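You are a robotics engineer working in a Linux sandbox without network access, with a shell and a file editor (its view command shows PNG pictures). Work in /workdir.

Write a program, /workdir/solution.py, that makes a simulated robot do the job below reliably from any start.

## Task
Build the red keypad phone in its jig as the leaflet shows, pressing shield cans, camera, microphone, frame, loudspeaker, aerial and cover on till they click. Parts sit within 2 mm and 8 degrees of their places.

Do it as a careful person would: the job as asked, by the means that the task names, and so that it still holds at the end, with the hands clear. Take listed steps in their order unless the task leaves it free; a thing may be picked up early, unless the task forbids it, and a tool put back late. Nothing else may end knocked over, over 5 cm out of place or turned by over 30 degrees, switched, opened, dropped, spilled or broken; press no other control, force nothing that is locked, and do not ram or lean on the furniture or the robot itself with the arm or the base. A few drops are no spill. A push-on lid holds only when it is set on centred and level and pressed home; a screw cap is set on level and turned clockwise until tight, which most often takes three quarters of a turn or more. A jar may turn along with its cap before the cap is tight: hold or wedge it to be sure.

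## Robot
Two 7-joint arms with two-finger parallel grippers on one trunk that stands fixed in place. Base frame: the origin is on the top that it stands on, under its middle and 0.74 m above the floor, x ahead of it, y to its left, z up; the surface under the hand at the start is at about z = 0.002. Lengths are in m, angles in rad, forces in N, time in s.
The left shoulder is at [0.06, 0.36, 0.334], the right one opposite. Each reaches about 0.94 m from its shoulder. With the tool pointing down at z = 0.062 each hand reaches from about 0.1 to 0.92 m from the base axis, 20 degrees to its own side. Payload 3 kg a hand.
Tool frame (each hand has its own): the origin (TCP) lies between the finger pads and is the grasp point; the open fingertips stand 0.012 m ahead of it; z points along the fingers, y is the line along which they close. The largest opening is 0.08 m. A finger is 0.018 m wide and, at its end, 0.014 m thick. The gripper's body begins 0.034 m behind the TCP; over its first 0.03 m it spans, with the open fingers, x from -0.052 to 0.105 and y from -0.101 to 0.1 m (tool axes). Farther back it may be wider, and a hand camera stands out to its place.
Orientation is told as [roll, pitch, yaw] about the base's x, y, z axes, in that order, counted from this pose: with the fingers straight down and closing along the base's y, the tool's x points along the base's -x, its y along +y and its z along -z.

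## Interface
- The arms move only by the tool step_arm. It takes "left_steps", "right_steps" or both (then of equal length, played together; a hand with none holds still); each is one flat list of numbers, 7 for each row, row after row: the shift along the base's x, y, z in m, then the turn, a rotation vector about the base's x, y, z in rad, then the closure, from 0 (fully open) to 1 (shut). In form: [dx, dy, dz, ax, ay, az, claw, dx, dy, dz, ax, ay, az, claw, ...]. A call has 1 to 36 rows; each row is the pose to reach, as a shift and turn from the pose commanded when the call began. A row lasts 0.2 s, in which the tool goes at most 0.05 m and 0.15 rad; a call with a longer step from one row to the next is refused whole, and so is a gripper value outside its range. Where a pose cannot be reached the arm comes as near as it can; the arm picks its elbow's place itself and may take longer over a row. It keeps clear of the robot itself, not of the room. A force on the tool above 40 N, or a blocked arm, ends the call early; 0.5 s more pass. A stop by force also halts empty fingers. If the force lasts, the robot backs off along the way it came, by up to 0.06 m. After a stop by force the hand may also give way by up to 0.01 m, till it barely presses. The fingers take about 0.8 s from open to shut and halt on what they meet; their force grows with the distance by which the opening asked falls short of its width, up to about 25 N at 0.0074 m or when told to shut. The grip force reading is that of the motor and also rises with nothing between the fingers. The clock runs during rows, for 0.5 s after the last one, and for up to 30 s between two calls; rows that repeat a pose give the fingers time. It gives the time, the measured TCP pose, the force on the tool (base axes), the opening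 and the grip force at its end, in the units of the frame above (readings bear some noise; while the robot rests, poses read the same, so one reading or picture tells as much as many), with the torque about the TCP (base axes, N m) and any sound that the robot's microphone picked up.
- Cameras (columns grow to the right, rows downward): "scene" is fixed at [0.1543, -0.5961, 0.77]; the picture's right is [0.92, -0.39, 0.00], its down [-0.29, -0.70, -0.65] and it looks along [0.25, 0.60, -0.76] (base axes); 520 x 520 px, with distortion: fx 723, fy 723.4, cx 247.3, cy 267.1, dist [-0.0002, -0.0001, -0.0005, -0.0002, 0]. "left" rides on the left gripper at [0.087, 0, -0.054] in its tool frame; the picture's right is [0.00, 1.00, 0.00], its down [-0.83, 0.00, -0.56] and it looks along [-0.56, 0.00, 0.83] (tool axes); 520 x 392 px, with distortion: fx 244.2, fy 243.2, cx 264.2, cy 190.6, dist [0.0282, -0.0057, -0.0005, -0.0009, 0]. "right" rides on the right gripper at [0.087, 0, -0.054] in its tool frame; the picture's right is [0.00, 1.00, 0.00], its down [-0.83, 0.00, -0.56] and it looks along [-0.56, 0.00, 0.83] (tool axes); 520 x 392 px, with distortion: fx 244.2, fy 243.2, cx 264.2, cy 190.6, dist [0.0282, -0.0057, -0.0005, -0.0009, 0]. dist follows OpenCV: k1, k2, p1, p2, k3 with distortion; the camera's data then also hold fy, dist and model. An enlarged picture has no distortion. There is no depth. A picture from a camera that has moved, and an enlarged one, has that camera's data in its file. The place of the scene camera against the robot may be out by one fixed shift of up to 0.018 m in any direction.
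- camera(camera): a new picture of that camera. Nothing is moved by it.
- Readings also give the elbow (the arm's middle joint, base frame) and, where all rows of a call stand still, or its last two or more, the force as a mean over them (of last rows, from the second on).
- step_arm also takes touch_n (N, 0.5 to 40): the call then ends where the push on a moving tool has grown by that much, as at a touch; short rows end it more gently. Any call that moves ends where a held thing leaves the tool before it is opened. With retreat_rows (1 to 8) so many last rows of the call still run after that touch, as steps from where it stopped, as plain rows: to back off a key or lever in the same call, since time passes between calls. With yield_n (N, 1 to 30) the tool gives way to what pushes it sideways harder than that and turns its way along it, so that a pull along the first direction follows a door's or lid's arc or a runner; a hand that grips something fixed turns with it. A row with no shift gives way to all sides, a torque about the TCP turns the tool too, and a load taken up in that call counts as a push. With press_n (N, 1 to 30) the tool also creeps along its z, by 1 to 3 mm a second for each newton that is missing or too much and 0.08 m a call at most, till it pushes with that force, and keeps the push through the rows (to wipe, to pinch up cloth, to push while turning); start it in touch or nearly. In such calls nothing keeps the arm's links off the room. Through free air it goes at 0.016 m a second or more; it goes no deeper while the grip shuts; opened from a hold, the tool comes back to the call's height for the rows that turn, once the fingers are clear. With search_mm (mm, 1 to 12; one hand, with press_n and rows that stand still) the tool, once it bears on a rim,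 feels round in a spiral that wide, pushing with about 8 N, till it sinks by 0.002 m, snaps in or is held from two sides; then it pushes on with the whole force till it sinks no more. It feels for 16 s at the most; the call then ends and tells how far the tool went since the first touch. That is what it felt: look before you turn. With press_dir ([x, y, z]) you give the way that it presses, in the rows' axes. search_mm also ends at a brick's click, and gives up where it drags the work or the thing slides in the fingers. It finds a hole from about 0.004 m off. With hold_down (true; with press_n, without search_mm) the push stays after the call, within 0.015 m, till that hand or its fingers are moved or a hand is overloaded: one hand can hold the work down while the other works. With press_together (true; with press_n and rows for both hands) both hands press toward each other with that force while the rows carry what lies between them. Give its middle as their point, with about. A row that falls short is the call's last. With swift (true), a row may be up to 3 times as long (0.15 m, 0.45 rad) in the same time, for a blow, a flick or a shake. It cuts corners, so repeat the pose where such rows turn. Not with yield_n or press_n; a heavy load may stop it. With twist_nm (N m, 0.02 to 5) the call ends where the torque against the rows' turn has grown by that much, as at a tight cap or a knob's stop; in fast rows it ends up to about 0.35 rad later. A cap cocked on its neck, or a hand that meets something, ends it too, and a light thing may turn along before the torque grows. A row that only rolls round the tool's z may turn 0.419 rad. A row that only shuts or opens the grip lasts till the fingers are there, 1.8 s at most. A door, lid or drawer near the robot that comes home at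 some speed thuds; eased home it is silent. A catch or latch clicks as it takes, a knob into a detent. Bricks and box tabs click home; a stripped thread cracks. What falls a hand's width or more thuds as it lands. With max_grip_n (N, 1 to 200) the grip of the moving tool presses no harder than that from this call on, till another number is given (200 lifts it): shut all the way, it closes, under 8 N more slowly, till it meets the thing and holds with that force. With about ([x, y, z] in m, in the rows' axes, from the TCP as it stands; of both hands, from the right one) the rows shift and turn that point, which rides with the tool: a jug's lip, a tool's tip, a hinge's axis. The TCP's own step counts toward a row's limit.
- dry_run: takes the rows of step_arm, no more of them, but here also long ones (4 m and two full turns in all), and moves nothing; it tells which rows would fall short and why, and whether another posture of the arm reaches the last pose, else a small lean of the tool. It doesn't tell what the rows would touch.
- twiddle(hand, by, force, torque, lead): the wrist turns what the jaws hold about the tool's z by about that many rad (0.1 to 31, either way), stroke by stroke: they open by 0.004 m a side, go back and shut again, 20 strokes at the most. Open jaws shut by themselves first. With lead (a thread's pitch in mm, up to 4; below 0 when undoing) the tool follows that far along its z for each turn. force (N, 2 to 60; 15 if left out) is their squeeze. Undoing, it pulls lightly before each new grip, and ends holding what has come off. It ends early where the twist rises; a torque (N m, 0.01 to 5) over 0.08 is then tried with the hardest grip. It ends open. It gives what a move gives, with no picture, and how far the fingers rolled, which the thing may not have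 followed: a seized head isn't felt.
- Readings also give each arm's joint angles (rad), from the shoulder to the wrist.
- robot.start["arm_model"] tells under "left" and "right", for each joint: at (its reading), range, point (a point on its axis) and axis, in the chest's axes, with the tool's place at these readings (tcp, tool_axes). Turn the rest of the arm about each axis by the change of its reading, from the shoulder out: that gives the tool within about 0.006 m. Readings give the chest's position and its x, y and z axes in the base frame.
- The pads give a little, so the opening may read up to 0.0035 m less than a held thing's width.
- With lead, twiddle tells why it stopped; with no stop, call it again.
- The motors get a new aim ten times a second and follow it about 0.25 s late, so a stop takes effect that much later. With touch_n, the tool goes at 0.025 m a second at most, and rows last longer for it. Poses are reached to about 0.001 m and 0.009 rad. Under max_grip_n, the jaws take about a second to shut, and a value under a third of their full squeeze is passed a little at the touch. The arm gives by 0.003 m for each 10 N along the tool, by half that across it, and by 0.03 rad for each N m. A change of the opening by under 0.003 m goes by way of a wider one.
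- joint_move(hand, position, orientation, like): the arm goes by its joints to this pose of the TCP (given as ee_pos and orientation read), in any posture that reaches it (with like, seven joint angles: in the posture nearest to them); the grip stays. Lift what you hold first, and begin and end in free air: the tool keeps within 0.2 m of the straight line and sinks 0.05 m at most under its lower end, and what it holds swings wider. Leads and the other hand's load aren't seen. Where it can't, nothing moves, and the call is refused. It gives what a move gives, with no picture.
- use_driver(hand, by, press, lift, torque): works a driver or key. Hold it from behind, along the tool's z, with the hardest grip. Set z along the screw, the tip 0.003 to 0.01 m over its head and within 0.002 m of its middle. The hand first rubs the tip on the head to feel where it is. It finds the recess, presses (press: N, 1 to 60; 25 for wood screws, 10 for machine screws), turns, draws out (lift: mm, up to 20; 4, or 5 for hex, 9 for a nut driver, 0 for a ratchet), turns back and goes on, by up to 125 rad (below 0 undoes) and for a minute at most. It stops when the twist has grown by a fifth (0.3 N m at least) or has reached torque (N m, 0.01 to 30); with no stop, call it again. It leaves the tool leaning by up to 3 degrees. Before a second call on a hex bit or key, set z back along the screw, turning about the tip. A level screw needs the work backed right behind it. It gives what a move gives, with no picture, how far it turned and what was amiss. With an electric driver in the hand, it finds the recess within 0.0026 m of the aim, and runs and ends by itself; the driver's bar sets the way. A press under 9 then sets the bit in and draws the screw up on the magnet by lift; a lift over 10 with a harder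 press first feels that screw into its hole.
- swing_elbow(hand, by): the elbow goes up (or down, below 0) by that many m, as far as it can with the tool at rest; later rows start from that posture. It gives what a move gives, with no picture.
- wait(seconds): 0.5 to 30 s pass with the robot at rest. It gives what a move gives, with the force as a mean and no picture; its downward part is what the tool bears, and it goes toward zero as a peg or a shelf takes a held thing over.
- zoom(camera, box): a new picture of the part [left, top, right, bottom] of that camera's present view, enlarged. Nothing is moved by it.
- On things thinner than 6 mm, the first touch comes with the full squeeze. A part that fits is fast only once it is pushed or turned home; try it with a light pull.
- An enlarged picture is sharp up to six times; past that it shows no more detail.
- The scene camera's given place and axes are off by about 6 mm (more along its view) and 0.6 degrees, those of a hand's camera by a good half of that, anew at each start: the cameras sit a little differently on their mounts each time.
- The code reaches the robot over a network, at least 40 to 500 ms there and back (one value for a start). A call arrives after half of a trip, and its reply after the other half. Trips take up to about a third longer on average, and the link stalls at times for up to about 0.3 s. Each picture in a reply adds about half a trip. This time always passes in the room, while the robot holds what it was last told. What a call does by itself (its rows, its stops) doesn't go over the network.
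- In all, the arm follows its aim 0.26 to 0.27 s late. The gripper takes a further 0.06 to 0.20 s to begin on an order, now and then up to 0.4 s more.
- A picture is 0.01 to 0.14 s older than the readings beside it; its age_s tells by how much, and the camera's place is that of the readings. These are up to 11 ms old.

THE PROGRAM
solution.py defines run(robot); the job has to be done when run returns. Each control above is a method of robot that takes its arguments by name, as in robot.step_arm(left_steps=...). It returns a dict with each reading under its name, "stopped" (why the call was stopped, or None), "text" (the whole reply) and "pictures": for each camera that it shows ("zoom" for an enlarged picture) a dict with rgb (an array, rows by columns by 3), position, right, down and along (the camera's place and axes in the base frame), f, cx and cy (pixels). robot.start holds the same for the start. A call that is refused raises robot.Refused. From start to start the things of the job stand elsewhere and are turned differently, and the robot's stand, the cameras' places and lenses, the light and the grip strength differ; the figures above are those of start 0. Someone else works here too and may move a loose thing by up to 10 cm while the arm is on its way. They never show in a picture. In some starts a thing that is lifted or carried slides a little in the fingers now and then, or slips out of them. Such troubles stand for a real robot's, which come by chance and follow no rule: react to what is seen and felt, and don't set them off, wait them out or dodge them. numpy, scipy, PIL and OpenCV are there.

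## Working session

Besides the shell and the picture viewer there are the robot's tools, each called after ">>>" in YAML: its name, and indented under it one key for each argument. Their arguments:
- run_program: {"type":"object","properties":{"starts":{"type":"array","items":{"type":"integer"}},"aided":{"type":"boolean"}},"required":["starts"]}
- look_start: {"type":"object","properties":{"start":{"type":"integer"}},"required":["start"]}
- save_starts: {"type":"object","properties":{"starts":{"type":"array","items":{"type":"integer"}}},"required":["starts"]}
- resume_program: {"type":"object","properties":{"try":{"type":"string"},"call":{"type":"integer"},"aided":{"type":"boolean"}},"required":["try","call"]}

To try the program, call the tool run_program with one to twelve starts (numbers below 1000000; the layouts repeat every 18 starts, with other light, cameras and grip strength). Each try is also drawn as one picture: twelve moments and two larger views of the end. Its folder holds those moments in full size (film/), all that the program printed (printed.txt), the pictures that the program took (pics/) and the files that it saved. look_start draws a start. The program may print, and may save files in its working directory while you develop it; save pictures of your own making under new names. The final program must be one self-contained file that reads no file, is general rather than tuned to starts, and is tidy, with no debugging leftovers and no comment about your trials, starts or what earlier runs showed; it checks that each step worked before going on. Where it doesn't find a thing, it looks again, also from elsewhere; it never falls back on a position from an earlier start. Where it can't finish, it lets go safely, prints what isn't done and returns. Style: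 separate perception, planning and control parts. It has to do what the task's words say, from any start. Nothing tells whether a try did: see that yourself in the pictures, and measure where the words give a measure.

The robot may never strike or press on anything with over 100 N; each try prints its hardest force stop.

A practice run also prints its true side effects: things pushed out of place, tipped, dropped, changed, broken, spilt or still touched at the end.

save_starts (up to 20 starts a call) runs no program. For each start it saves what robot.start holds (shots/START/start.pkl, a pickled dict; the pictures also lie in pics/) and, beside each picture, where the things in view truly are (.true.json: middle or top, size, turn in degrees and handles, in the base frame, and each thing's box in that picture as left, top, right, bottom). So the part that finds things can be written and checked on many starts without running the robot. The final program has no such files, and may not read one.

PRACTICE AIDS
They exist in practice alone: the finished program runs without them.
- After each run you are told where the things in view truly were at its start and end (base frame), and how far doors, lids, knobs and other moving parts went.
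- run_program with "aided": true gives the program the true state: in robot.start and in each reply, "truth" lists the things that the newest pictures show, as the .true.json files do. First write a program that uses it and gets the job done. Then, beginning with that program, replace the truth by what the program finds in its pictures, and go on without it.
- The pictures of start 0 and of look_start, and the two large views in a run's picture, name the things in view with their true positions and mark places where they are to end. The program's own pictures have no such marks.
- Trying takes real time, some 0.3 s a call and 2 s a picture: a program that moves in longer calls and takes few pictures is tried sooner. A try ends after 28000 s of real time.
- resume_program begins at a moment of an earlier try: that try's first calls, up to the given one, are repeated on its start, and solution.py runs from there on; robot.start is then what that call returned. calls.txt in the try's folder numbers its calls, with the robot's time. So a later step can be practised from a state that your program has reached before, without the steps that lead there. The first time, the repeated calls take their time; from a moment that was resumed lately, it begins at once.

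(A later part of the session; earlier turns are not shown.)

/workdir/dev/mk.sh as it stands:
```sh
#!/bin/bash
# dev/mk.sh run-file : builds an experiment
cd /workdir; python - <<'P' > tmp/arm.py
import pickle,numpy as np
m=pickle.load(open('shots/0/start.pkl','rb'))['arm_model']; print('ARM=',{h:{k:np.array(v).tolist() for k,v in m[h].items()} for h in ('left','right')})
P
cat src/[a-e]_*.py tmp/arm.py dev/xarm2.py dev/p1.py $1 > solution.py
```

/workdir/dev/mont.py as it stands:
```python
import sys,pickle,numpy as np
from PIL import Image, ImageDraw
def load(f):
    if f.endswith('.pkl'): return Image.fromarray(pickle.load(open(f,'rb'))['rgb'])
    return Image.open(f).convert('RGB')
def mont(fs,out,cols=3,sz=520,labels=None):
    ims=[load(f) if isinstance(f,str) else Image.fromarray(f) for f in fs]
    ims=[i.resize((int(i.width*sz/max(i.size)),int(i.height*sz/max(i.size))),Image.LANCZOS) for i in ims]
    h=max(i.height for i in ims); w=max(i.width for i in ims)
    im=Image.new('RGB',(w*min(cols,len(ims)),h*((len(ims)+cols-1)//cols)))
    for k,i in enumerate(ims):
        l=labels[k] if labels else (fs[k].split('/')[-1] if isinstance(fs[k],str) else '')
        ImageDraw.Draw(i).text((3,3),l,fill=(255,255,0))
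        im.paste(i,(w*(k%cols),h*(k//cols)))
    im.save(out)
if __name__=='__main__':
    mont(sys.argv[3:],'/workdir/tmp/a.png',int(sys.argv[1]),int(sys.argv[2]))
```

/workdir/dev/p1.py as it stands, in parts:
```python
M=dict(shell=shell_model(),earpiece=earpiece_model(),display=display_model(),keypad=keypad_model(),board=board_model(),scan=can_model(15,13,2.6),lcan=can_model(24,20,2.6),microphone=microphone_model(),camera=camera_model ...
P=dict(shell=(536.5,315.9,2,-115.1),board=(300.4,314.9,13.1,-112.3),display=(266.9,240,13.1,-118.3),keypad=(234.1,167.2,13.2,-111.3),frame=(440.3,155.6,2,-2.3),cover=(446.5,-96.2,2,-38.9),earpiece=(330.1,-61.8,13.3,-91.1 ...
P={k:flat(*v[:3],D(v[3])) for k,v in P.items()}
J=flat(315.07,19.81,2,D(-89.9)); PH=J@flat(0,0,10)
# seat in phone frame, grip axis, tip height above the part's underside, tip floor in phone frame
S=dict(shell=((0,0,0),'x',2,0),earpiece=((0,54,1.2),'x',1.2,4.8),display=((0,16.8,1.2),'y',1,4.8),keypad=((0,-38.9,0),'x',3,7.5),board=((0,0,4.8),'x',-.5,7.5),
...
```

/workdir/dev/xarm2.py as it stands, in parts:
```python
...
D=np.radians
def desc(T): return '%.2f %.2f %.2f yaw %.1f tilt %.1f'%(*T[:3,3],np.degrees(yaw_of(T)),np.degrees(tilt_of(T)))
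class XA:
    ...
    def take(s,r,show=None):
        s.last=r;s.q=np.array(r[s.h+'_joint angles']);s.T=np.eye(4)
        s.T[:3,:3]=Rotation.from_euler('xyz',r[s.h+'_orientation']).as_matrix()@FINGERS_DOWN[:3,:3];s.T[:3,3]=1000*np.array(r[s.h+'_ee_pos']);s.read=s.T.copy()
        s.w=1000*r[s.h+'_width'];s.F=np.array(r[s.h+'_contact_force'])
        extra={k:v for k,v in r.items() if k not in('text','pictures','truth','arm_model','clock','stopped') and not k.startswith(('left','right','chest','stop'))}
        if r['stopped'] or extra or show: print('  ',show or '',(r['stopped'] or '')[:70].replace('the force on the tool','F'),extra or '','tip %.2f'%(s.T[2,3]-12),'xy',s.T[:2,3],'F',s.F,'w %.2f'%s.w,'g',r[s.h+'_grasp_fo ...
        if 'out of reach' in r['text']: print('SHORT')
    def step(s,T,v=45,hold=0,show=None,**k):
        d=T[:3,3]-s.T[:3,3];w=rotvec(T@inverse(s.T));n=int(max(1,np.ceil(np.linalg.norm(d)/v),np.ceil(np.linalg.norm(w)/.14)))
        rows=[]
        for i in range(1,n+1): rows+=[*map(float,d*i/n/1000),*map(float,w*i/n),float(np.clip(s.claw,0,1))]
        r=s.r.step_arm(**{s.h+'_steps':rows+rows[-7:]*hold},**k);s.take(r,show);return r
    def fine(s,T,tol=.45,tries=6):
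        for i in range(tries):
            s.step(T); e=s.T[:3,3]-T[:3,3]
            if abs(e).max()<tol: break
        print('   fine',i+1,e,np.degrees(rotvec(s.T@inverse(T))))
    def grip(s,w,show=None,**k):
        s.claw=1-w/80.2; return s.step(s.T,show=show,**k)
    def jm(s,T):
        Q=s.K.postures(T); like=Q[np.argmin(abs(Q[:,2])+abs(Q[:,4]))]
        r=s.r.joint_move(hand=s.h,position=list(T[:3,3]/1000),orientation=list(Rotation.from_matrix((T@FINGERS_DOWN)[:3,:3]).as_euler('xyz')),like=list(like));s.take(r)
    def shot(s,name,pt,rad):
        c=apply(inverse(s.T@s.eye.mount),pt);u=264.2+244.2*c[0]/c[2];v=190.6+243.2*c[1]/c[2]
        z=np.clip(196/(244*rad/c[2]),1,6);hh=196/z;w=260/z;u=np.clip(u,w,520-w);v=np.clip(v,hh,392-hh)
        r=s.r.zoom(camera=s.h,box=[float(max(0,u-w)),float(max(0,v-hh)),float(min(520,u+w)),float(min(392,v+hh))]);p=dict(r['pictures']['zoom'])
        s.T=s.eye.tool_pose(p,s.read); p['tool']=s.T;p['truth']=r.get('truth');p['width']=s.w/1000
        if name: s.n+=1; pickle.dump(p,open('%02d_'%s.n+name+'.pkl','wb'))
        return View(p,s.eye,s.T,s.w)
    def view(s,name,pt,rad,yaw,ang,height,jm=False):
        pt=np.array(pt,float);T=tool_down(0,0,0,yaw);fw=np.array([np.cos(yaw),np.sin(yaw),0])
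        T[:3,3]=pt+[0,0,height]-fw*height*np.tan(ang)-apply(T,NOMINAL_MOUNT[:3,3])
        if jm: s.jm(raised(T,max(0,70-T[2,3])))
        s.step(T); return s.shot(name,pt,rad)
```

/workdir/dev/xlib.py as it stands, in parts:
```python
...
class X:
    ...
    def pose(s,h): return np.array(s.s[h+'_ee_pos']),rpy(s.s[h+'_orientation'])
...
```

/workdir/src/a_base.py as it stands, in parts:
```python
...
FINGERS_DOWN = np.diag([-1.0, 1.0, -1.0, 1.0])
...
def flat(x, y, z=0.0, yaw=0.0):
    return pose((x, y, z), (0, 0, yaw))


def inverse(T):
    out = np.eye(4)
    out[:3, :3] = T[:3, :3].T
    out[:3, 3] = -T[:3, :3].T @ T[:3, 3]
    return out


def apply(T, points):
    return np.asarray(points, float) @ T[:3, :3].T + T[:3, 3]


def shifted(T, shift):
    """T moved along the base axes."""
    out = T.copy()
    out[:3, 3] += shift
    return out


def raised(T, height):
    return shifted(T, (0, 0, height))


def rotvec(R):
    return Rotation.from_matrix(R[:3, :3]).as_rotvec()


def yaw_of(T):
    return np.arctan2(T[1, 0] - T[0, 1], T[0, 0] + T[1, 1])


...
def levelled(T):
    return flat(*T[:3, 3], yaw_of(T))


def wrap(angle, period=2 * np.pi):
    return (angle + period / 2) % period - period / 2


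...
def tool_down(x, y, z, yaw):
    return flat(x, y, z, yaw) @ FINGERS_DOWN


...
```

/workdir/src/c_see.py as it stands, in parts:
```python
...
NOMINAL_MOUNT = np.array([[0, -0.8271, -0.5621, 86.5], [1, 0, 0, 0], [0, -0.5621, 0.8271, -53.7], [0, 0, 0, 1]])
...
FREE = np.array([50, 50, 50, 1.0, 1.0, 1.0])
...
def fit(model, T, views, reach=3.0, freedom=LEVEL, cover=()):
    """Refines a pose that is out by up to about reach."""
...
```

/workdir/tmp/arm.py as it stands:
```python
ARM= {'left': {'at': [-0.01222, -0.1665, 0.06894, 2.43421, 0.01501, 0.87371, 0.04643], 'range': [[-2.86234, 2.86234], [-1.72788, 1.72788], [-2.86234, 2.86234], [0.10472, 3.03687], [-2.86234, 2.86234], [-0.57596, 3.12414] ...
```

```bash
cd /workdir && cat runs/014_start0/printed.txt
```

```text
start [ 0.02 -0.31  0.19] [-0.01 -0.02 -0.01]
up [-0.08  0.23  4.24] [-0.    0.01  0.02]
dn [ 0.03 -0.15 -0.34] [-0.04 -0.01 -0.01]
up [-0.18  0.1   4.73] [-0.01 -0.    0.01]
dn [-0.66 -0.96 -0.37] [-0.01 -0.   -0.02]
up [-0.73 -0.81  4.35] [-0.02 -0.01  0.01]
dn [-0.04  0.16 -0.67] [-0.02 -0.    0.  ]
up [-0.62 -0.09  5.37] [-0.01 -0.03  0.02]
dn [-0.37 -0.15  0.31] [ 0.01  0.01 -0.03]
up [-0.56  0.    5.44] [-0.02 -0.01  0.01]
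dn [-0.76 -0.04  0.93] [-0.01  0.   -0.02]
up [ 0.17 -1.4   5.76] [-0.02 -0.02  0.01]
dn [-0.46 -0.09  0.31] [-0.01  0.02  0.  ]
outback [ 0.65 -0.49  0.84] [-0.   -0.01  0.  ]
outback [-0.56 -0.11  0.21] [-0.    0.02 -0.01]
outback [-1.06  0.3   0.59] [ 0.01  0.03 -0.01]
outback [-0.55  0.39  1.22] [ 0.    0.01 -0.01]
outback [-0.05  0.66  0.73] [-0.01  0.01 -0.01]
outback [-0.16  0.66  1.14] [-0.    0.01 -0.01]
jm from above [ 0.05  0.27 -0.35] [ 0.  0. -0.]
jm from above [-0.03  0.07  0.37] [-0.02 -0.01  0.01]
jm from above [ 0.16  0.18 -0.14] [ 0. -0. -0.]
jm from above [-0.04 -0.25 -0.14] [-0.   -0.01 -0.02]
jm again [-0.14 -0.13 -0.05] [-0.   -0.01 -0.01]
jm again [-0.14 -0.11 -0.06] [ 0.   -0.01 -0.  ]
jm again [-0.14 -0.11 -0.07] [ 0.   -0.01 -0.  ]
jm x 0.00 [-0.15 -0.11 -0.08] [ 0.   -0.01 -0.  ]
jm x 0.15 [-0.15 -0.1  -0.09] [ 0.   -0.01 -0.  ]
jm x 0.30 [-0.15 -0.1  -0.1 ] [ 0.   -0.01 -0.  ]
jm x 0.45 [-0.15 -0.1  -0.11] [ 0.   -0.01 -0.  ]
jm x 0.60 [-0.15 -0.09 -0.12] [ 0.   -0.01 -0.  ]
jm x 0.75 [ 1.14 -0.35 -0.22] [ 0.01 -0.    0.02]
jm x 0.90 [ 0.95 -0.37 -0.32] [ 0.01 -0.01  0.01]
jm x 1.05 [ 1.05 -0.37 -0.32] [ 0.01 -0.01  0.01]
jm x 1.20 [ 1.05 -0.36 -0.32] [ 0.01 -0.01  0.01]
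jm x 1.35 [ 1.05 -0.36 -0.33] [ 0.01 -0.01  0.01]
jm x 1.50 [ 1.04 -0.36 -0.33] [ 0.01 -0.01  0.01]
jm x 1.65 [ 1.04 -0.36 -0.33] [ 0.01 -0.01  0.01]
jm x 1.80 [ 2.24 -0.05 -0.34] [0.   0.   0.01]
jm x 1.95 [ 2.24 -0.06 -0.33] [ 0. -0. -0.]
jm z -0.00 [ 0.04  0.02 -0.33] [-0.01 -0.   -0.01]
jm z -0.15 [ 0.22  0.06 -0.25] [-0.01  0.01  0.02]
jm z -0.30 [ 0.21  0.05 -0.26] [-0.    0.01  0.01]
jm z -0.45 [ 0.21  0.05 -0.26] [-0.01  0.01  0.01]
jm z -0.60 [ 0.2   0.05 -0.26] [-0.01  0.01  0.01]
jm z -0.75 [ 0.2   0.05 -0.26] [-0.    0.01  0.01]
jm z -0.90 [ 0.19  0.05 -0.27] [-0.    0.01  0.01]
jm z -1.05 [ 0.1  -0.09 -1.36] [-0.    0.   -0.01]
jm z -1.20 [ 0.1   0.03 -1.36] [ 0.  0. -0.]
jm z -1.35 [ 0.11  0.03 -1.36] [ 0.    0.   -0.01]
jm like [0.3  0.05 0.05] [0.   0.   0.01]
jm like [ 0.31 -0.07  0.06] [-0.01 -0.01  0.  ]
jm like [ 0.3  -0.06  0.06] [-0.   -0.01  0.  ]
jm like [ 0.29 -0.07  0.05] [-0.01 -0.01  0.  ]
jm like [ 0.28 -0.07  0.05] [-0.01 -0.01  0.  ]
z-1 [ 0.08  0.04 -0.95] [-0.   -0.01  0.  ]
z-1 [ 0.18  0.04 -2.06] [-0.  0.  0.]
z-1 [ 1.2  -0.26 -3.24] [ 0.01 -0.02  0.  ]
z-1 [ 0.97 -0.37 -4.18] [ 0.01  0.01 -0.01]
z-1 [ 0.08 -0.18 -5.37] [ 0.02  0.01 -0.02]
z-1 [ 0.08 -0.17 -6.26] [ 0.01  0.   -0.01]
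z-1 [ 0.06 -0.06 -7.38] [0.   0.02 0.  ]
z-1 [ 0.08 -0.07 -8.25] [ 0.01 -0.01 -0.  ]
8 rows [-0.22  0.13 -7.96] [ 0.02 -0.   -0.01]
8 rows [ 0.07 -1.27 -8.47] [ 0.04  0.01 -0.02]
1 row [ 0.08 -0.2  -7.56] [ 0.01  0.   -0.03]
press [ 0.17 -0.17 -0.47] [-0.01  0.01  0.01]
press [ 0.16 -0.17 -0.48] [-0.01  0.01  0.01]
```

```bash
cd /workdir
python - <<'E'
s=open('/workdir/dev/xarm2.py').read()
a=s.index("    def fine(");b=s.index("    def grip(")
s=s[:a]+'''    def jq(s,T,like=None):
        try: s.take(s.r.joint_move(hand=s.h,position=list(T[:3,3]/1000),orientation=list(Rotation.from_matrix((T@FINGERS_DOWN)[:3,:3]).as_euler('xyz')),like=list(s.q if like is None else like))); return True
        except s.r.Refused as e: print('   REFUSED',e,desc(T@FINGERS_DOWN)); return False
    def fine(s,T,tol=.35,tries=6):
        for i in range(tries):
            if i: s.step(raised(s.T,2))
            if not s.jq(T): s.step(T)
            s.shot(None,T[:3,3],20); e=s.T[:3,3]-T[:3,3]
            if abs(e).max()<tol+.03*i: break
        print('   fine',i+1,e,np.degrees(rotvec(s.T@inverse(T))))
'''+s[b:]
open('/workdir/dev/xarm2.py','w').write(s)
s=open('/workdir/dev/p1.py').read()
a=s.index("# seat in phone")
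s=s[:a]+'''# host, seat in host frame, grip axis, tip height above the part's underside, tip floor in phone frame, offset
S=dict(shell=('jig',(0,0,10),'x',1.5,0,0),earpiece=('shell',(0,54,1.2),'y',.4,7.5,0),display=('shell',(0,16.8,1.2),'y',.3,4.8,0),keypad=('shell',(0,-38.9,0),'x',2.2,7.5,0),board=('shell',(0,0,4.8),'x',-.8,7.5,0),
 scan=('board',(13.5,29,1),'y',.4,7.5,0),lcan=('board',(-9,29,1),'y',.8,7.5,0),microphone=('board',(14,-53,1),'x',0,7.5,5),camera=('board',(0,50,1),'x',1,8.4,0),frame=('board',(0,0,1),'x',2.5,7.5,0),
 aerial=('frame',(0,-54.7,3.8),'y',1.6,12.7,0),motor=('frame',(15.3,20,3.8),'y',.4,12.7,0),speaker=('frame',(-7.8,26,3.8),'y',1.6,12.2,0),sim=('frame',(0,-22,2.5),'x',-.8,12.2,0),torch=('frame',(15.8,53.9,3.8),'x',2.8,12.7,0),jack=('frame',(-14.5,52.3,3.8),'x',2.5,12.7,0),battery=('frame',(0,-19.1,3.8),'x',3.3,12.7,0),cover=('shell',(0,0,7.5),'x',4,7.5,0))
HOST=dict(jig=J,shell=PH,board=PH@flat(0,0,4.8),frame=PH@flat(0,0,5.8))
def seat_of(n): return HOST[S[n][0]]@flat(*S[n][1])
def setup(robot):
    L=XA(robot,'left',ARM if 'arm_model' not in robot.start else None); L.eye.mount=NOMINAL_MOUNT@pose((.78,.56,-4.66),np.array([-1.54,-3.38,2.88])/1000); return L
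def grasp(n):
    _,_,ax,tip,_,off=S[n]; best=None
    for yaw in ((90,-90) if ax=='x' else (0,180)):
        G=tool_down(0,0,tip+12.3,D(yaw))@flat(-off,0); c=sum(abs(wrap(yaw_of(X@G@FINGERS_DOWN)+D(20))) for X in (P[n],PH))
        if best is None or c<best[0]: best=(c,G)
    return best[1],M[n].size[0 if ax=='x' else 1]
def rad(n): return min(M[n].radius*1.1+3,60)
def top(n,T): return apply(T,(0,0,M[n].size[2]))
def inhand(L,n,H,name):
    v=L.shot(name,top(n,L.T@H),rad(n)); f=fit(M[n],L.T@H,[v],1.5,np.array([50,50,.2,.1,.1,1]))
    H2=inverse(L.T)@f.pose; d=inverse(H)@H2; print('   in hand',d[:3,3],np.degrees(rotvec(d)),'sup %.2f'%f.support); return H2
def travel(L,T):
    L.step(raised(L.T,max(0,60-L.T[2,3]))); L.step(raised(T,60-T[2,3]))
def pick(L,n,squeeze=3):
    print('==',n); G,w=grasp(n); L.claw=1-min(80,w+5)/80.2; T=P[n]@G
    travel(L,T); L.step(raised(T,12))
    v=L.shot(None,top(n,P[n]),rad(n)); f=fit(M[n],P[n],[v],2.5); print('   seen',(inverse(P[n])@f.pose)[:3,3],'sup %.2f'%f.support)
    P[n]=f.pose; T=P[n]@G; L.jq(raised(T,M[n].size[2]+1)); L.fine(T); H=inverse(L.T)@P[n]; H=inhand(L,n,H,None)
    L.grip(w-squeeze,'closed'); L.step(raised(L.T,15),v=10)
    return inhand(L,n,H,n+'_held')
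def place(L,n,H,gap=.5):
    seat=seat_of(n)
    def target(H):
        T=levelled(seat@inverse(H)@FINGERS_DOWN)@FINGERS_DOWN; T[:3,3]+=seat[:3,3]-(T@H)[:3,3]; return raised(T,max(0,S[n][4]+12+12.3-T[2,3])+gap)
    travel(L,target(H)); L.step(raised(target(H),8)); H=inhand(L,n,H,None); L.jq(raised(target(H),3.5)); L.fine(target(H))
    H=inhand(L,n,H,n+'_down'); print('   part vs seat',(inverse(seat)@L.T@H)[:3,3], 'tip in phone %.2f'%(L.T[2,3]-24.3),'F',L.F)
    L.grip(L.w+4,'opened'); L.step(raised(L.T,30),v=10); T=check(L,n)
    if n in HOST: HOST[n]=flat(*T[:2,3],seat[2,3],yaw_of(T))
def check(L,n,tag='_set'):
    seat=seat_of(n); c=top(n,seat); r=min(M[n].radius*1.1+3,70); yaw=yaw_of(L.T@FINGERS_DOWN); w=L.claw; L.claw=0
    vs=[L.view(n+tag,c,r,yaw,D(45),100),L.view(None,c,r,yaw,D(10),100+r)]; f=fit(M[n],seat,vs,2,FREE); d=inverse(seat)@f.pose
    print('   RESULT',n,d[:3,3],np.degrees(rotvec(d)),'sup %.2f'%f.support); return f.pose
def press(L,n,force=10,at=(0,0),yaw=None):
    seat=seat_of(n); L.claw=1; c=apply(seat,(*at,M[n].size[2])); T=tool_down(c[0],c[1],c[2]+12.3,yaw_of(L.T@FINGERS_DOWN) if yaw is None else yaw)
    L.step(raised(T,20)); L.jq(raised(T,3)); t=L.last['clock']
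    r=L.step(L.T,hold=8,press_n=force,show='pressed'); print('   tip over nominal top %.2f'%(L.T[2,3]-T[2,3]),r['clock']-t); L.step(raised(L.T,20),v=10); return r
'''
open('/workdir/dev/p1.py','w').write(s)
E
cat > tmp/r.py <<'E'
def run(robot):
    R=XA(robot,'right');L=setup(robot)
    R.jm(tool_down(380,-560,330,0)); L.jm(tool_down(400,200,200,0))
    for n in ('shell','earpiece','display','keypad','board'):
        place(L,n,pick(L,n))
    print(HOST)
E
dev/mk.sh tmp/r.py
```

```text
(no output)
```

>>> run_program:
  starts: [0]
  aided: true

```text
start 0: the program ran to its end; ended at 127 s after 172 calls; force stops 0; side effects: none; picture: runs/015_start0/film.png
truly, at the start (base frame, m): front shell middle [0.536, 0.316, 0.006], turned -115.0 degrees; keypad middle [0.234, 0.167, 0.015], turned -111.0 degrees; display middle [0.267, 0.24, 0.015], turned -118.0 degrees; earpiece middle [0.33, -0.062, 0.015], turned -91.0 degrees; circuit board middle [0.3, 0.315, 0.015], turned -112.0 degrees; vibration motor middle [0.282, -0.153, 0.015], turned -91.0 degrees; earphone jack middle [0.281, -0.197, 0.016], turned -91.0 degrees; torch module middle [0.236, -0.058, 0.016], turned -91.0 degrees; sim card middle [0.233, -0.184, 0.013], turned -91.0 degrees; phone battery middle [0.421, -0.309, 0.006], turned 176.0 degrees; large shield can middle [0.353, -0.278, 0.003], turned -134.0 degrees; small shield can middle [0.328, -0.156, 0.012], turned -91.0 degrees; phone camera middle [0.327, -0.198, 0.016], turned -91.0 degrees; microphone middle [0.284, -0.057, 0.014], turned -91.0 degrees; inner frame middle [0.44, 0.156, 0.005], turned -2.0 degrees; round loudspeaker middle [0.283, -0.103, 0.016], turned -91.0 degrees
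truly, at the end (base frame, m): front shell middle [0.315, 0.02, 0.016], turned -90.0 degrees; circuit board middle [0.316, 0.019, 0.02], turned -90.0 degrees; vibration motor middle [0.282, -0.153, 0.015], turned -91.0 degrees; earphone jack middle [0.281, -0.197, 0.016], turned -91.0 degrees; torch module middle [0.236, -0.058, 0.016], turned -91.0 degrees; sim card middle [0.233, -0.184, 0.013], turned -91.0 degrees; phone battery middle [0.421, -0.309, 0.006], turned 176.0 degrees; large shield can middle [0.353, -0.278, 0.003], turned -134.0 degrees; small shield can middle [0.328, -0.156, 0.012], turned -91.0 degrees; phone camera middle [0.327, -0.198, 0.016], turned -91.0 degrees; microphone middle [0.284, -0.057, 0.014], turned -91.0 degrees; inner frame middle [0.44, 0.156, 0.005], turned -2.0 degrees; round loudspeaker middle [0.283, -0.103, 0.016], turned -91.0 degrees; aerial middle [0.235, -0.12, 0.015], turned -91.0 degrees; back cover middle [0.447, -0.096, 0.008], turned -39.0 degrees; small parts mat middle [0.283, -0.127, 0.008], turned -91.0 degrees
 13.60 xy [266.8 239.4] F [0.2 0.6 0.2] w 58.30 g 8.1
   in hand [0.93 0.4  0.12] [ 1.01 -0.59 -0.49] sup 0.68
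   in hand [-0.37  0.07  0.26] [0.56 0.35 0.64] sup 0.72
   fine 6 [ 0.56 -0.52  1.77] [-0.14 -0.3  -0.  ]
   in hand [-0.33  0.05  0.19] [-0.51  0.29 -0.2 ] sup 0.74
   part vs seat [0.23 0.64 6.24] tip in phone 7.08 F [0.3 0.6 5.3]
   opened   tip 20.00 xy [332.7  19.8] F [-0.1  0.1  0.2] w 62.50 g 0.1
   RESULT display [0.1  0.12 0.75] [ 0.06 -0.63  0.27] sup 0.85
== keypad
   seen [-0.24 -0.35  0.  ] sup 0.89
   fine 1 [-0.23  0.14  0.11] [-0.18 -0.03  0.01]
   in hand [ 0.16  0.09 -0.08] [ 0.16 -0.16 -0.1 ] sup 0.90
   closed   tip 15.80 xy [233.6 167.9] F [-0.5  0.2 -0.4] w 49.20 g 9.5
   in hand [-0.4   0.62  0.21] [ 0.14  1.52 -0.12] sup 0.79
   in hand [-0.03 -0.16  0.12] [0.03 0.01 0.07] sup 0.85
   fine 2 [-0.23 -0.15  0.21] [ 0.03 -0.22  0.02]
   in hand [ 0.01 -0.15  0.14] [-0.    0.01  0.01] sup 0.90
   part vs seat [ 0.15 -0.33  6.29] tip in phone 8.21 F [0.8 0.  0.3]
   opened   tip 20.70 xy [275.9  19.5] F [0.2 0.  0. ] w 53.00 g 0.0
   RESULT keypad [0.06 0.16 0.25] [ 0.04 -0.14 -0.25] sup 0.89
== board
   seen [-0.02  0.16  0.  ] sup 0.88
   fine 1 [-0.26 -0.22  0.17] [-0.03 -0.27  0.27]
   in hand [-0.02 -0.23  0.11] [ 0.01 -0.11 -0.01] sup 0.86
   closed   tip 12.50 xy [300.4 314.7] F [-0.2  0.   0.9] w 49.50 g 8.0
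   in hand [0.21 0.1  0.24] [ 0.07 -0.76  0.43] sup 0.88
   in hand [-0.01  0.05  0.05] [ 0.01  0.01 -0.01] sup 0.87
   fine 2 [ 0.19 -0.23  0.02] [ 0.15 -0.17  0.18]
   in hand [-0.03 -0.07  0.06] [-0.04  0.24 -0.02] sup 0.84
   part vs seat [0.17 0.15 4.41] tip in phone 8.12 F [ 0.   0.5 -0.4]
   opened   tip 20.20 xy [315.9  19.5] F [ 0.3 -0.6 -0.2] w 53.50 g 0.1
   RESULT board [ 0.15 -0.29  2.  ] [ 1.55  0.03 -0.04] sup 0.86
{'jig': array([[  0.  ,   1.  ,   0.  , 315.07],
       [ -1.  ,   0.  ,   0.  ,  19.81],
       [  0.  ,   0.  ,   1.  ,   2.  ],
       [  0.  ,   0.  ,   0.  ,   1.  ]]), 'shell': array([[ -0.  ,   1.  ,   0.  , 315.81],
       [ -1.  ,  -0.  ,  -0.  ,  19.84],
       [ -0.  ,   0.  ,   1.  ,  12.  ],
       [  0.  ,   0.  ,   0.  ,   1.  ]]), 'board': array([[ -0.  ,   1.  ,   0.  , 315.52],
       [ -1.  ,  -0.  ,  -0.  ,  19.69],
       [ -0.  ,   0.  ,   1.  ,  16.8 ],
       [  0.  ,   0.  ,   0.  ,   1.  ]]), 'frame': array([[  0.  ,   1.  ,   0.  , 315.07],
       [ -1.  ,   0.  ,   0.  ,  19.81],
       [  0.  ,   0.  ,   1.  ,  17.8 ],
       [  0.  ,   0.  ,   0.  ,   1.  ]])}
```

```bash
cd /workdir && head -30 runs/015_start0/printed.txt;  python dev/mont.py 5 390 runs/015_start0/[0-9]*.pkl
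```

```text
== shell
   seen [-0.19  0.57  0.  ] sup 0.79
   fine 1 [0.07 0.08 0.27] [-0.15 -0.08  0.01]
   in hand [ 0.1  -0.58  0.36] [-0.01 -0.14 -0.05] sup 0.82
   closed   tip 3.60 xy [537.2 315.7] F [-0.8  0.   0. ] w 53.30 g 6.8
   in hand [-0.29 -0.01 -0.05] [ 0.02 -0.22 -0.02] sup 0.79
   in hand [ 0.01  0.07 -0.04] [0.07 0.11 0.  ] sup 0.78
   fine 6 [-0.   -0.27  1.27] [ 0.01 -0.13 -0.  ]
   in hand [-0.08 -0.36 -0.04] [-0.63 -0.42 -0.38] sup 0.68
   part vs seat [ 0.19 -0.33  1.73] tip in phone 3.28 F [0.  2.2 2.9]
   opened   tip 14.20 xy [315.6  19.5] F [-0.8 -1.1  0.1] w 57.50 g 0.0
   RESULT shell [-0.03  0.74 -0.21] [ 0.13 -0.21 -0.23] sup 0.79
== earpiece
   seen [ 0.18  0.14 -0.  ] sup 0.97
   fine 1 [0.28 0.22 0.33] [-0.11  0.17  0.  ]
   in hand [ 0.2   0.   -0.02] [-0.35 -0.07 -0.03] sup 0.97
   closed   tip 14.20 xy [330.4 -61.9] F [-0.5 -0.3  0.4] w 5.90 g 22.0
   in hand [1.1  0.43 0.  ] [-1.55 -1.17  0.11] sup 0.86
   in hand [-0.01  0.02  0.  ] [ 0.1  -0.03 -0.1 ] sup 0.85
   fine 3 [0.05 0.36 0.32] [-0.26  0.01  0.21]
   in hand [-0.02 -0.02  0.  ] [ 0.12  0.02 -0.49] sup 0.84
   part vs seat [-0.31  0.03  6.38] tip in phone 8.32 F [-0.4  0.3  0. ]
   opened   tip 20.60 xy [369.5  21.3] F [ 0.3 -0.8  0.1] w 10.70 g 0.1
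   RESULT earpiece [-0.34 -0.13  0.99] [10.04 -2.39 -2.2 ] sup 0.43
== display
   seen [0.42 0.05 0.  ] sup 0.81
   fine 2 [ 0.11 -0.12 -0.01] [ 0.11 -0.02 -0.16]
   in hand [-0.11 -0.24  0.08] [ 0.03 -0.48  0.08] sup 0.81
   closed   tip 13.60 xy [266.8 239.4] F [0.2 0.6 0.2] w 58.30 g 8.1
   in hand [0.93 0.4  0.12] [ 1.01 -0.59 -0.49] sup 0.68
```

View /workdir/tmp/a.png

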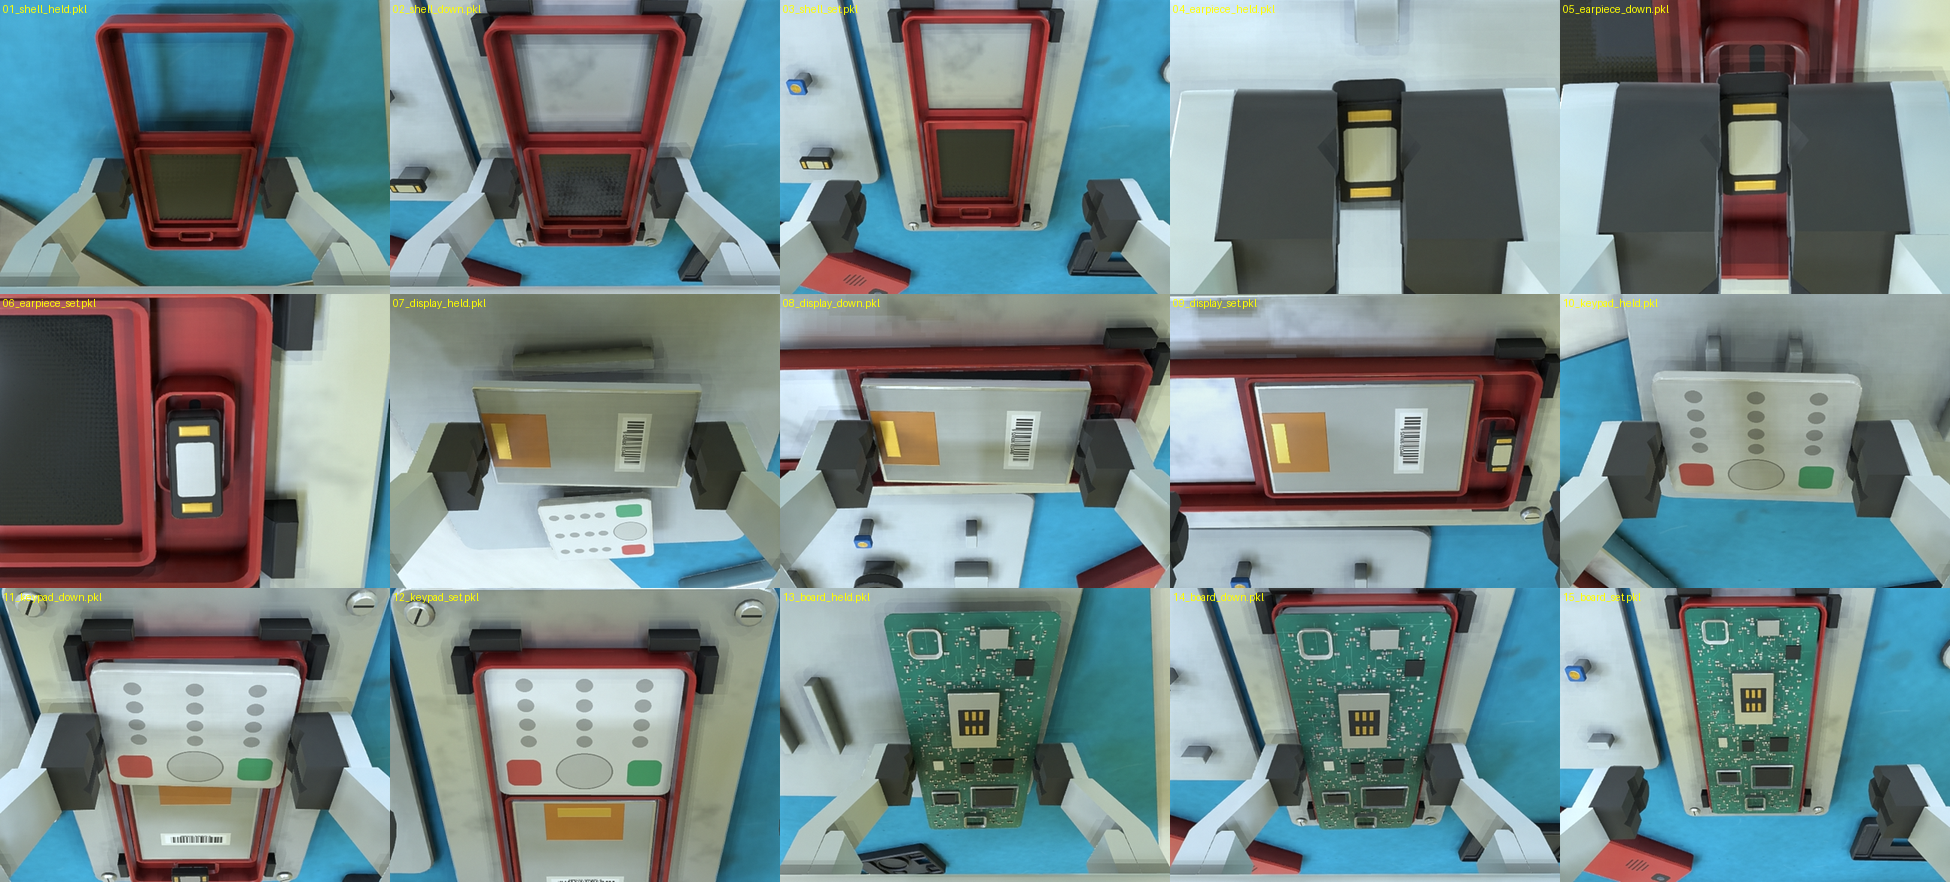

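```bash
cd /workdir && cat > tmp/r.py <<'E'
def run(robot):
    R=XA(robot,'right');L=setup(robot)
    R.jm(tool_down(380,-560,330,0)); L.jm(tool_down(400,200,200,0))
    for n,ax,tip,off,mode in [('earpiece','y',.4,0,-2.5),('microphone','y',0,5,-2.5),('torch','y',2.8,0,-3),('motor','y',.4,0,-3),('scan','y',.4,0,-3),('camera','y',1,0,7)]:
        m=M[n]; G=tool_down(0,0,tip+12.3,0)@flat(-off,0); w=m.size[1]; T=P[n]@G; L.claw=1-(w+5)/80.2
        L.step(raised(L.T,max(0,50-L.T[2,3])))
        TR=tool_down(T[0,3],T[1,3]-150,45,D(90))
        if n=='earpiece': R.jm(raised(TR,150))
        R.step(raised(TR,30)); R.step(TR)
        L.step(raised(T,25)); L.step(raised(T,10)); L.fine(T)
        vr=R.shot('r'+n,top(n,P[n]),10); f=fit(m,P[n],[vr],7); Tr=f.pose; off_r=Tr[:3,3]-P[n][:3,3]; R.eye.mount=inverse(R.T)@shifted(R.T@R.eye.mount,-off_r)
        def both(tag,T):
            vl=L.shot('l'+n,top(n,P[n]),10); vr=R.shot('r'+n,top(n,P[n]),10); f=fit(m,T,[vl,vr],1.2,FREE); H=inverse(L.T)@f.pose
            print('  ',tag,'world',f.pose[:3,3]-P[n][:3,3],np.degrees(rotvec(f.pose@inverse(P[n]))),'in tool',H[:3,3],'tool',L.T[:3,3]-P[n][:3,3],'%.2f'%f.support); return H
        print('==',n,off_r); H=both('before',P[n])
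        if mode<0: L.grip(w+mode,'closed')
        else: L.grip(0,'closed',max_grip_n=mode)
        H=both('closed',L.T@H); L.jq(raised(L.T,3)); H=both('lifted',L.T@H)
        L.jq(raised(levelled(P[n]@inverse(H)@FINGERS_DOWN)@FINGERS_DOWN,.6)); H=both('back',L.T@H); L.grip(L.w+4); both('opened',P[n]); L.jq(raised(L.T,15))
E
dev/mk.sh tmp/r.py
```

```text
(no output)
```

>>> run_program:
  starts: [0]
  aided: true

```text
start 0: the program ran to its end; ended at 124 s after 249 calls; force stops 0; side effects: none; picture: runs/016_start0/film.png
truly, at the start (base frame, m): front shell middle [0.536, 0.316, 0.006], turned -115.0 degrees; keypad middle [0.234, 0.167, 0.015], turned -111.0 degrees; display middle [0.267, 0.24, 0.015], turned -118.0 degrees; earpiece middle [0.33, -0.062, 0.015], turned -91.0 degrees; circuit board middle [0.3, 0.315, 0.015], turned -112.0 degrees; vibration motor middle [0.282, -0.153, 0.015], turned -91.0 degrees; earphone jack middle [0.281, -0.197, 0.016], turned -91.0 degrees; torch module middle [0.236, -0.058, 0.016], turned -91.0 degrees; sim card middle [0.233, -0.184, 0.013], turned -91.0 degrees; phone battery middle [0.421, -0.309, 0.006], turned 176.0 degrees; large shield can middle [0.353, -0.278, 0.003], turned -134.0 degrees; small shield can middle [0.328, -0.156, 0.012], turned -91.0 degrees; phone camera middle [0.327, -0.198, 0.016], turned -91.0 degrees; microphone middle [0.284, -0.057, 0.014], turned -91.0 degrees; inner frame middle [0.44, 0.156, 0.005], turned -2.0 degrees; round loudspeaker middle [0.283, -0.103, 0.016], turned -91.0 degrees
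truly, at the end (base frame, m): front shell middle [0.536, 0.316, 0.006], turned -115.0 degrees; earpiece middle [0.329, -0.061, 0.015], turned -92.0 degrees; vibration motor middle [0.282, -0.153, 0.015], turned -91.0 degrees; earphone jack middle [0.281, -0.197, 0.016], turned -91.0 degrees; torch module middle [0.236, -0.058, 0.016], turned -91.0 degrees; sim card middle [0.233, -0.184, 0.013], turned -91.0 degrees; phone battery middle [0.421, -0.309, 0.006], turned 176.0 degrees; large shield can middle [0.353, -0.278, 0.003], turned -134.0 degrees; phone camera middle [0.327, -0.198, 0.016], turned -91.0 degrees; microphone middle [0.284, -0.057, 0.014], turned -91.0 degrees; inner frame middle [0.44, 0.156, 0.005], turned -2.0 degrees; round loudspeaker middle [0.283, -0.103, 0.016], turned -91.0 degrees; aerial middle [0.235, -0.12, 0.015], turned -91.0 degrees; back cover middle [0.447, -0.096, 0.008], turned -39.0 degrees; small parts mat middle [0.283, -0.127, 0.008], turned -91.0 degrees; stage plate middle [0.275, -0.35, 0.006], turned -90.0 degrees

SHORT
   REFUSED it found no way there; nothing moved 328.10 -155.80 24.00 yaw -91.2 tilt 0.0
SHORT
   REFUSED it found no way there; nothing moved 328.10 -155.80 24.00 yaw -91.2 tilt 0.0
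SHORT
   REFUSED it found no way there; nothing moved 328.10 -155.80 24.00 yaw -91.2 tilt 0.0
SHORT
   REFUSED it found no way there; nothing moved 328.10 -155.80 24.00 yaw -91.2 tilt 0.0
SHORT
   REFUSED it found no way there; nothing moved 328.10 -155.80 24.00 yaw -91.2 tilt 0.0
SHORT
   fine 6 [ 0.05  2.41 30.79] [-1.02 -0.08  0.32]
== scan [0. 0. 0.]
   before world [0.13 0.56 0.63] [ 0.77  0.42 -0.04] in tool [-1.09  0.04 42.89] tool [ 0.05  2.41 43.49] 0.96
   closed   tip 43.10 xy [ 328.4 -153.7] F [-1.  13.7 -4.5] w 8.90 g 0.0
   closed world [-0.08  0.56  0.53] [ 0.83  0.32 -0.06] in tool [-0.74 -0.24 43.13] tool [ 0.11  2.13 43.64] 0.96
   lifted world [0.27 3.19 0.45] [ 3.78 -0.21  0.02] in tool [-0.7   0.06 42.1 ] tool [ 0.13  5.07 42.51] 0.51
   back world [0.15 7.59 0.46] [ 9.31 -0.34  0.18] in tool [ 1.1  -0.32 39.76] tool [ 0.24  6.99 40.23] 0.53
   opened world [0.21 0.61 0.73] [ 0.64  0.41 -0.06] in tool [-5.86  0.07 39.5 ] tool [ 0.19  6.97 40.15] 0.96
SHORT
SHORT
SHORT
SHORT
   REFUSED it found no way there; nothing moved 327.50 -197.60 26.40 yaw -91.0 tilt 0.0
SHORT
   REFUSED it found no way there; nothing moved 327.50 -197.60 26.40 yaw -91.0 tilt 0.0
SHORT
   REFUSED it found no way there; nothing moved 327.50 -197.60 26.40 yaw -91.0 tilt 0.0
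SHORT
   REFUSED it found no way there; nothing moved 327.50 -197.60 26.40 yaw -91.0 tilt 0.0
SHORT
   REFUSED it found no way there; nothing moved 327.50 -197.60 26.40 yaw -91.0 tilt 0.0
SHORT
   REFUSED it found no way there; nothing moved 327.50 -197.60 26.40 yaw -91.0 tilt 0.0
SHORT
   fine 6 [ 0.36 48.6  47.25] [-0.59 -0.21 -0.17]
== camera [-1.28  7.02  0.  ]
   before world [-0.42 -0.35  0.51] [-2.54  0.33 -0.13] in tool [-48.34  -0.01  60.54] tool [ 0.36 48.61 60.55] 0.58
   closed   tip 62.00 xy [ 328.  -148.5] F [ 0.9  6.6 -5. ] w 0.20 g 14.2
   closed world [-0.32 -0.42  0.63] [ 0.25 -6.4   6.65] in tool [-48.41  -0.03  61.08] tool [ 0.4  48.71 61.11] 0.32
   lifted world [-0.6   0.78  1.38] [-0.5  -1.84  2.16] in tool [-48.8   -0.78  61.25] tool [ 0.91 50.36 61.99] 0.33
   back world [ 0.7   3.27 -0.86] [ 8.36 -7.34 23.16] in tool [-46.35  -1.44  61.35] tool [ 5.02 49.86 60.17] 0.26
   opened world [-0.26 -0.83 -0.17] [ 2.81 -1.51  0.1 ] in tool [-50.77  -1.96  60.69] tool [ 4.88 50.89 59.51] 0.38
```

```bash
cd /workdir && head -18 runs/016_start0/printed.txt;  python dev/mont.py 6 320 $(ls runs/016_start0/[0-9]*_r*.pkl | awk 'NR%6==2||NR%6==3||NR%6==4')
```

```text
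   fine 2 [0.04 0.34 0.06] [-0.01 -0.12 -0.12]
== earpiece [1.74 4.76 0.  ]
   before world [-0.01 -0.22  0.05] [ 0.39 -0.02  0.14] in tool [-0.57  0.01 12.76] tool [-0.04  0.36 12.81] 0.84
   closed   tip 14.10 xy [330.1 -61.3] F [ 0.9 -0.2 -0.5] w 6.80 g 6.5
   closed world [ 0.21 -0.84  0.2 ] [-0.53  1.85  0.5 ] in tool [-1.31  0.24 12.53] tool [-0.02  0.47 12.72] 0.62
   lifted world [ 0.29 -1.07  2.94] [-0.53  1.91  0.39] in tool [-1.17  0.19 12.42] tool [ 0.09  0.1  15.36] 0.62
   back world [-0.64  0.11  0.66] [ 0.08  2.22 -0.13] in tool [-0.75  0.09 12.11] tool [-0.72  0.86 12.77] 0.77
   opened world [-0.7   0.12  0.11] [ 0.34  0.26 -0.38] in tool [-0.75  0.13 12.57] tool [-0.83  0.87 12.68] 0.87
SHORT
SHORT
SHORT
   REFUSED it found no way there; nothing moved 283.90 -61.90 25.60 yaw -91.2 tilt 0.0
SHORT
   REFUSED it found no way there; nothing moved 283.90 -61.90 25.60 yaw -91.2 tilt 0.0
SHORT
   REFUSED it found no way there; nothing moved 283.90 -61.90 25.60 yaw -91.2 tilt 0.0
SHORT
   REFUSED it found no way there; nothing moved 283.90 -61.90 25.60 yaw -91.2 tilt 0.0
```

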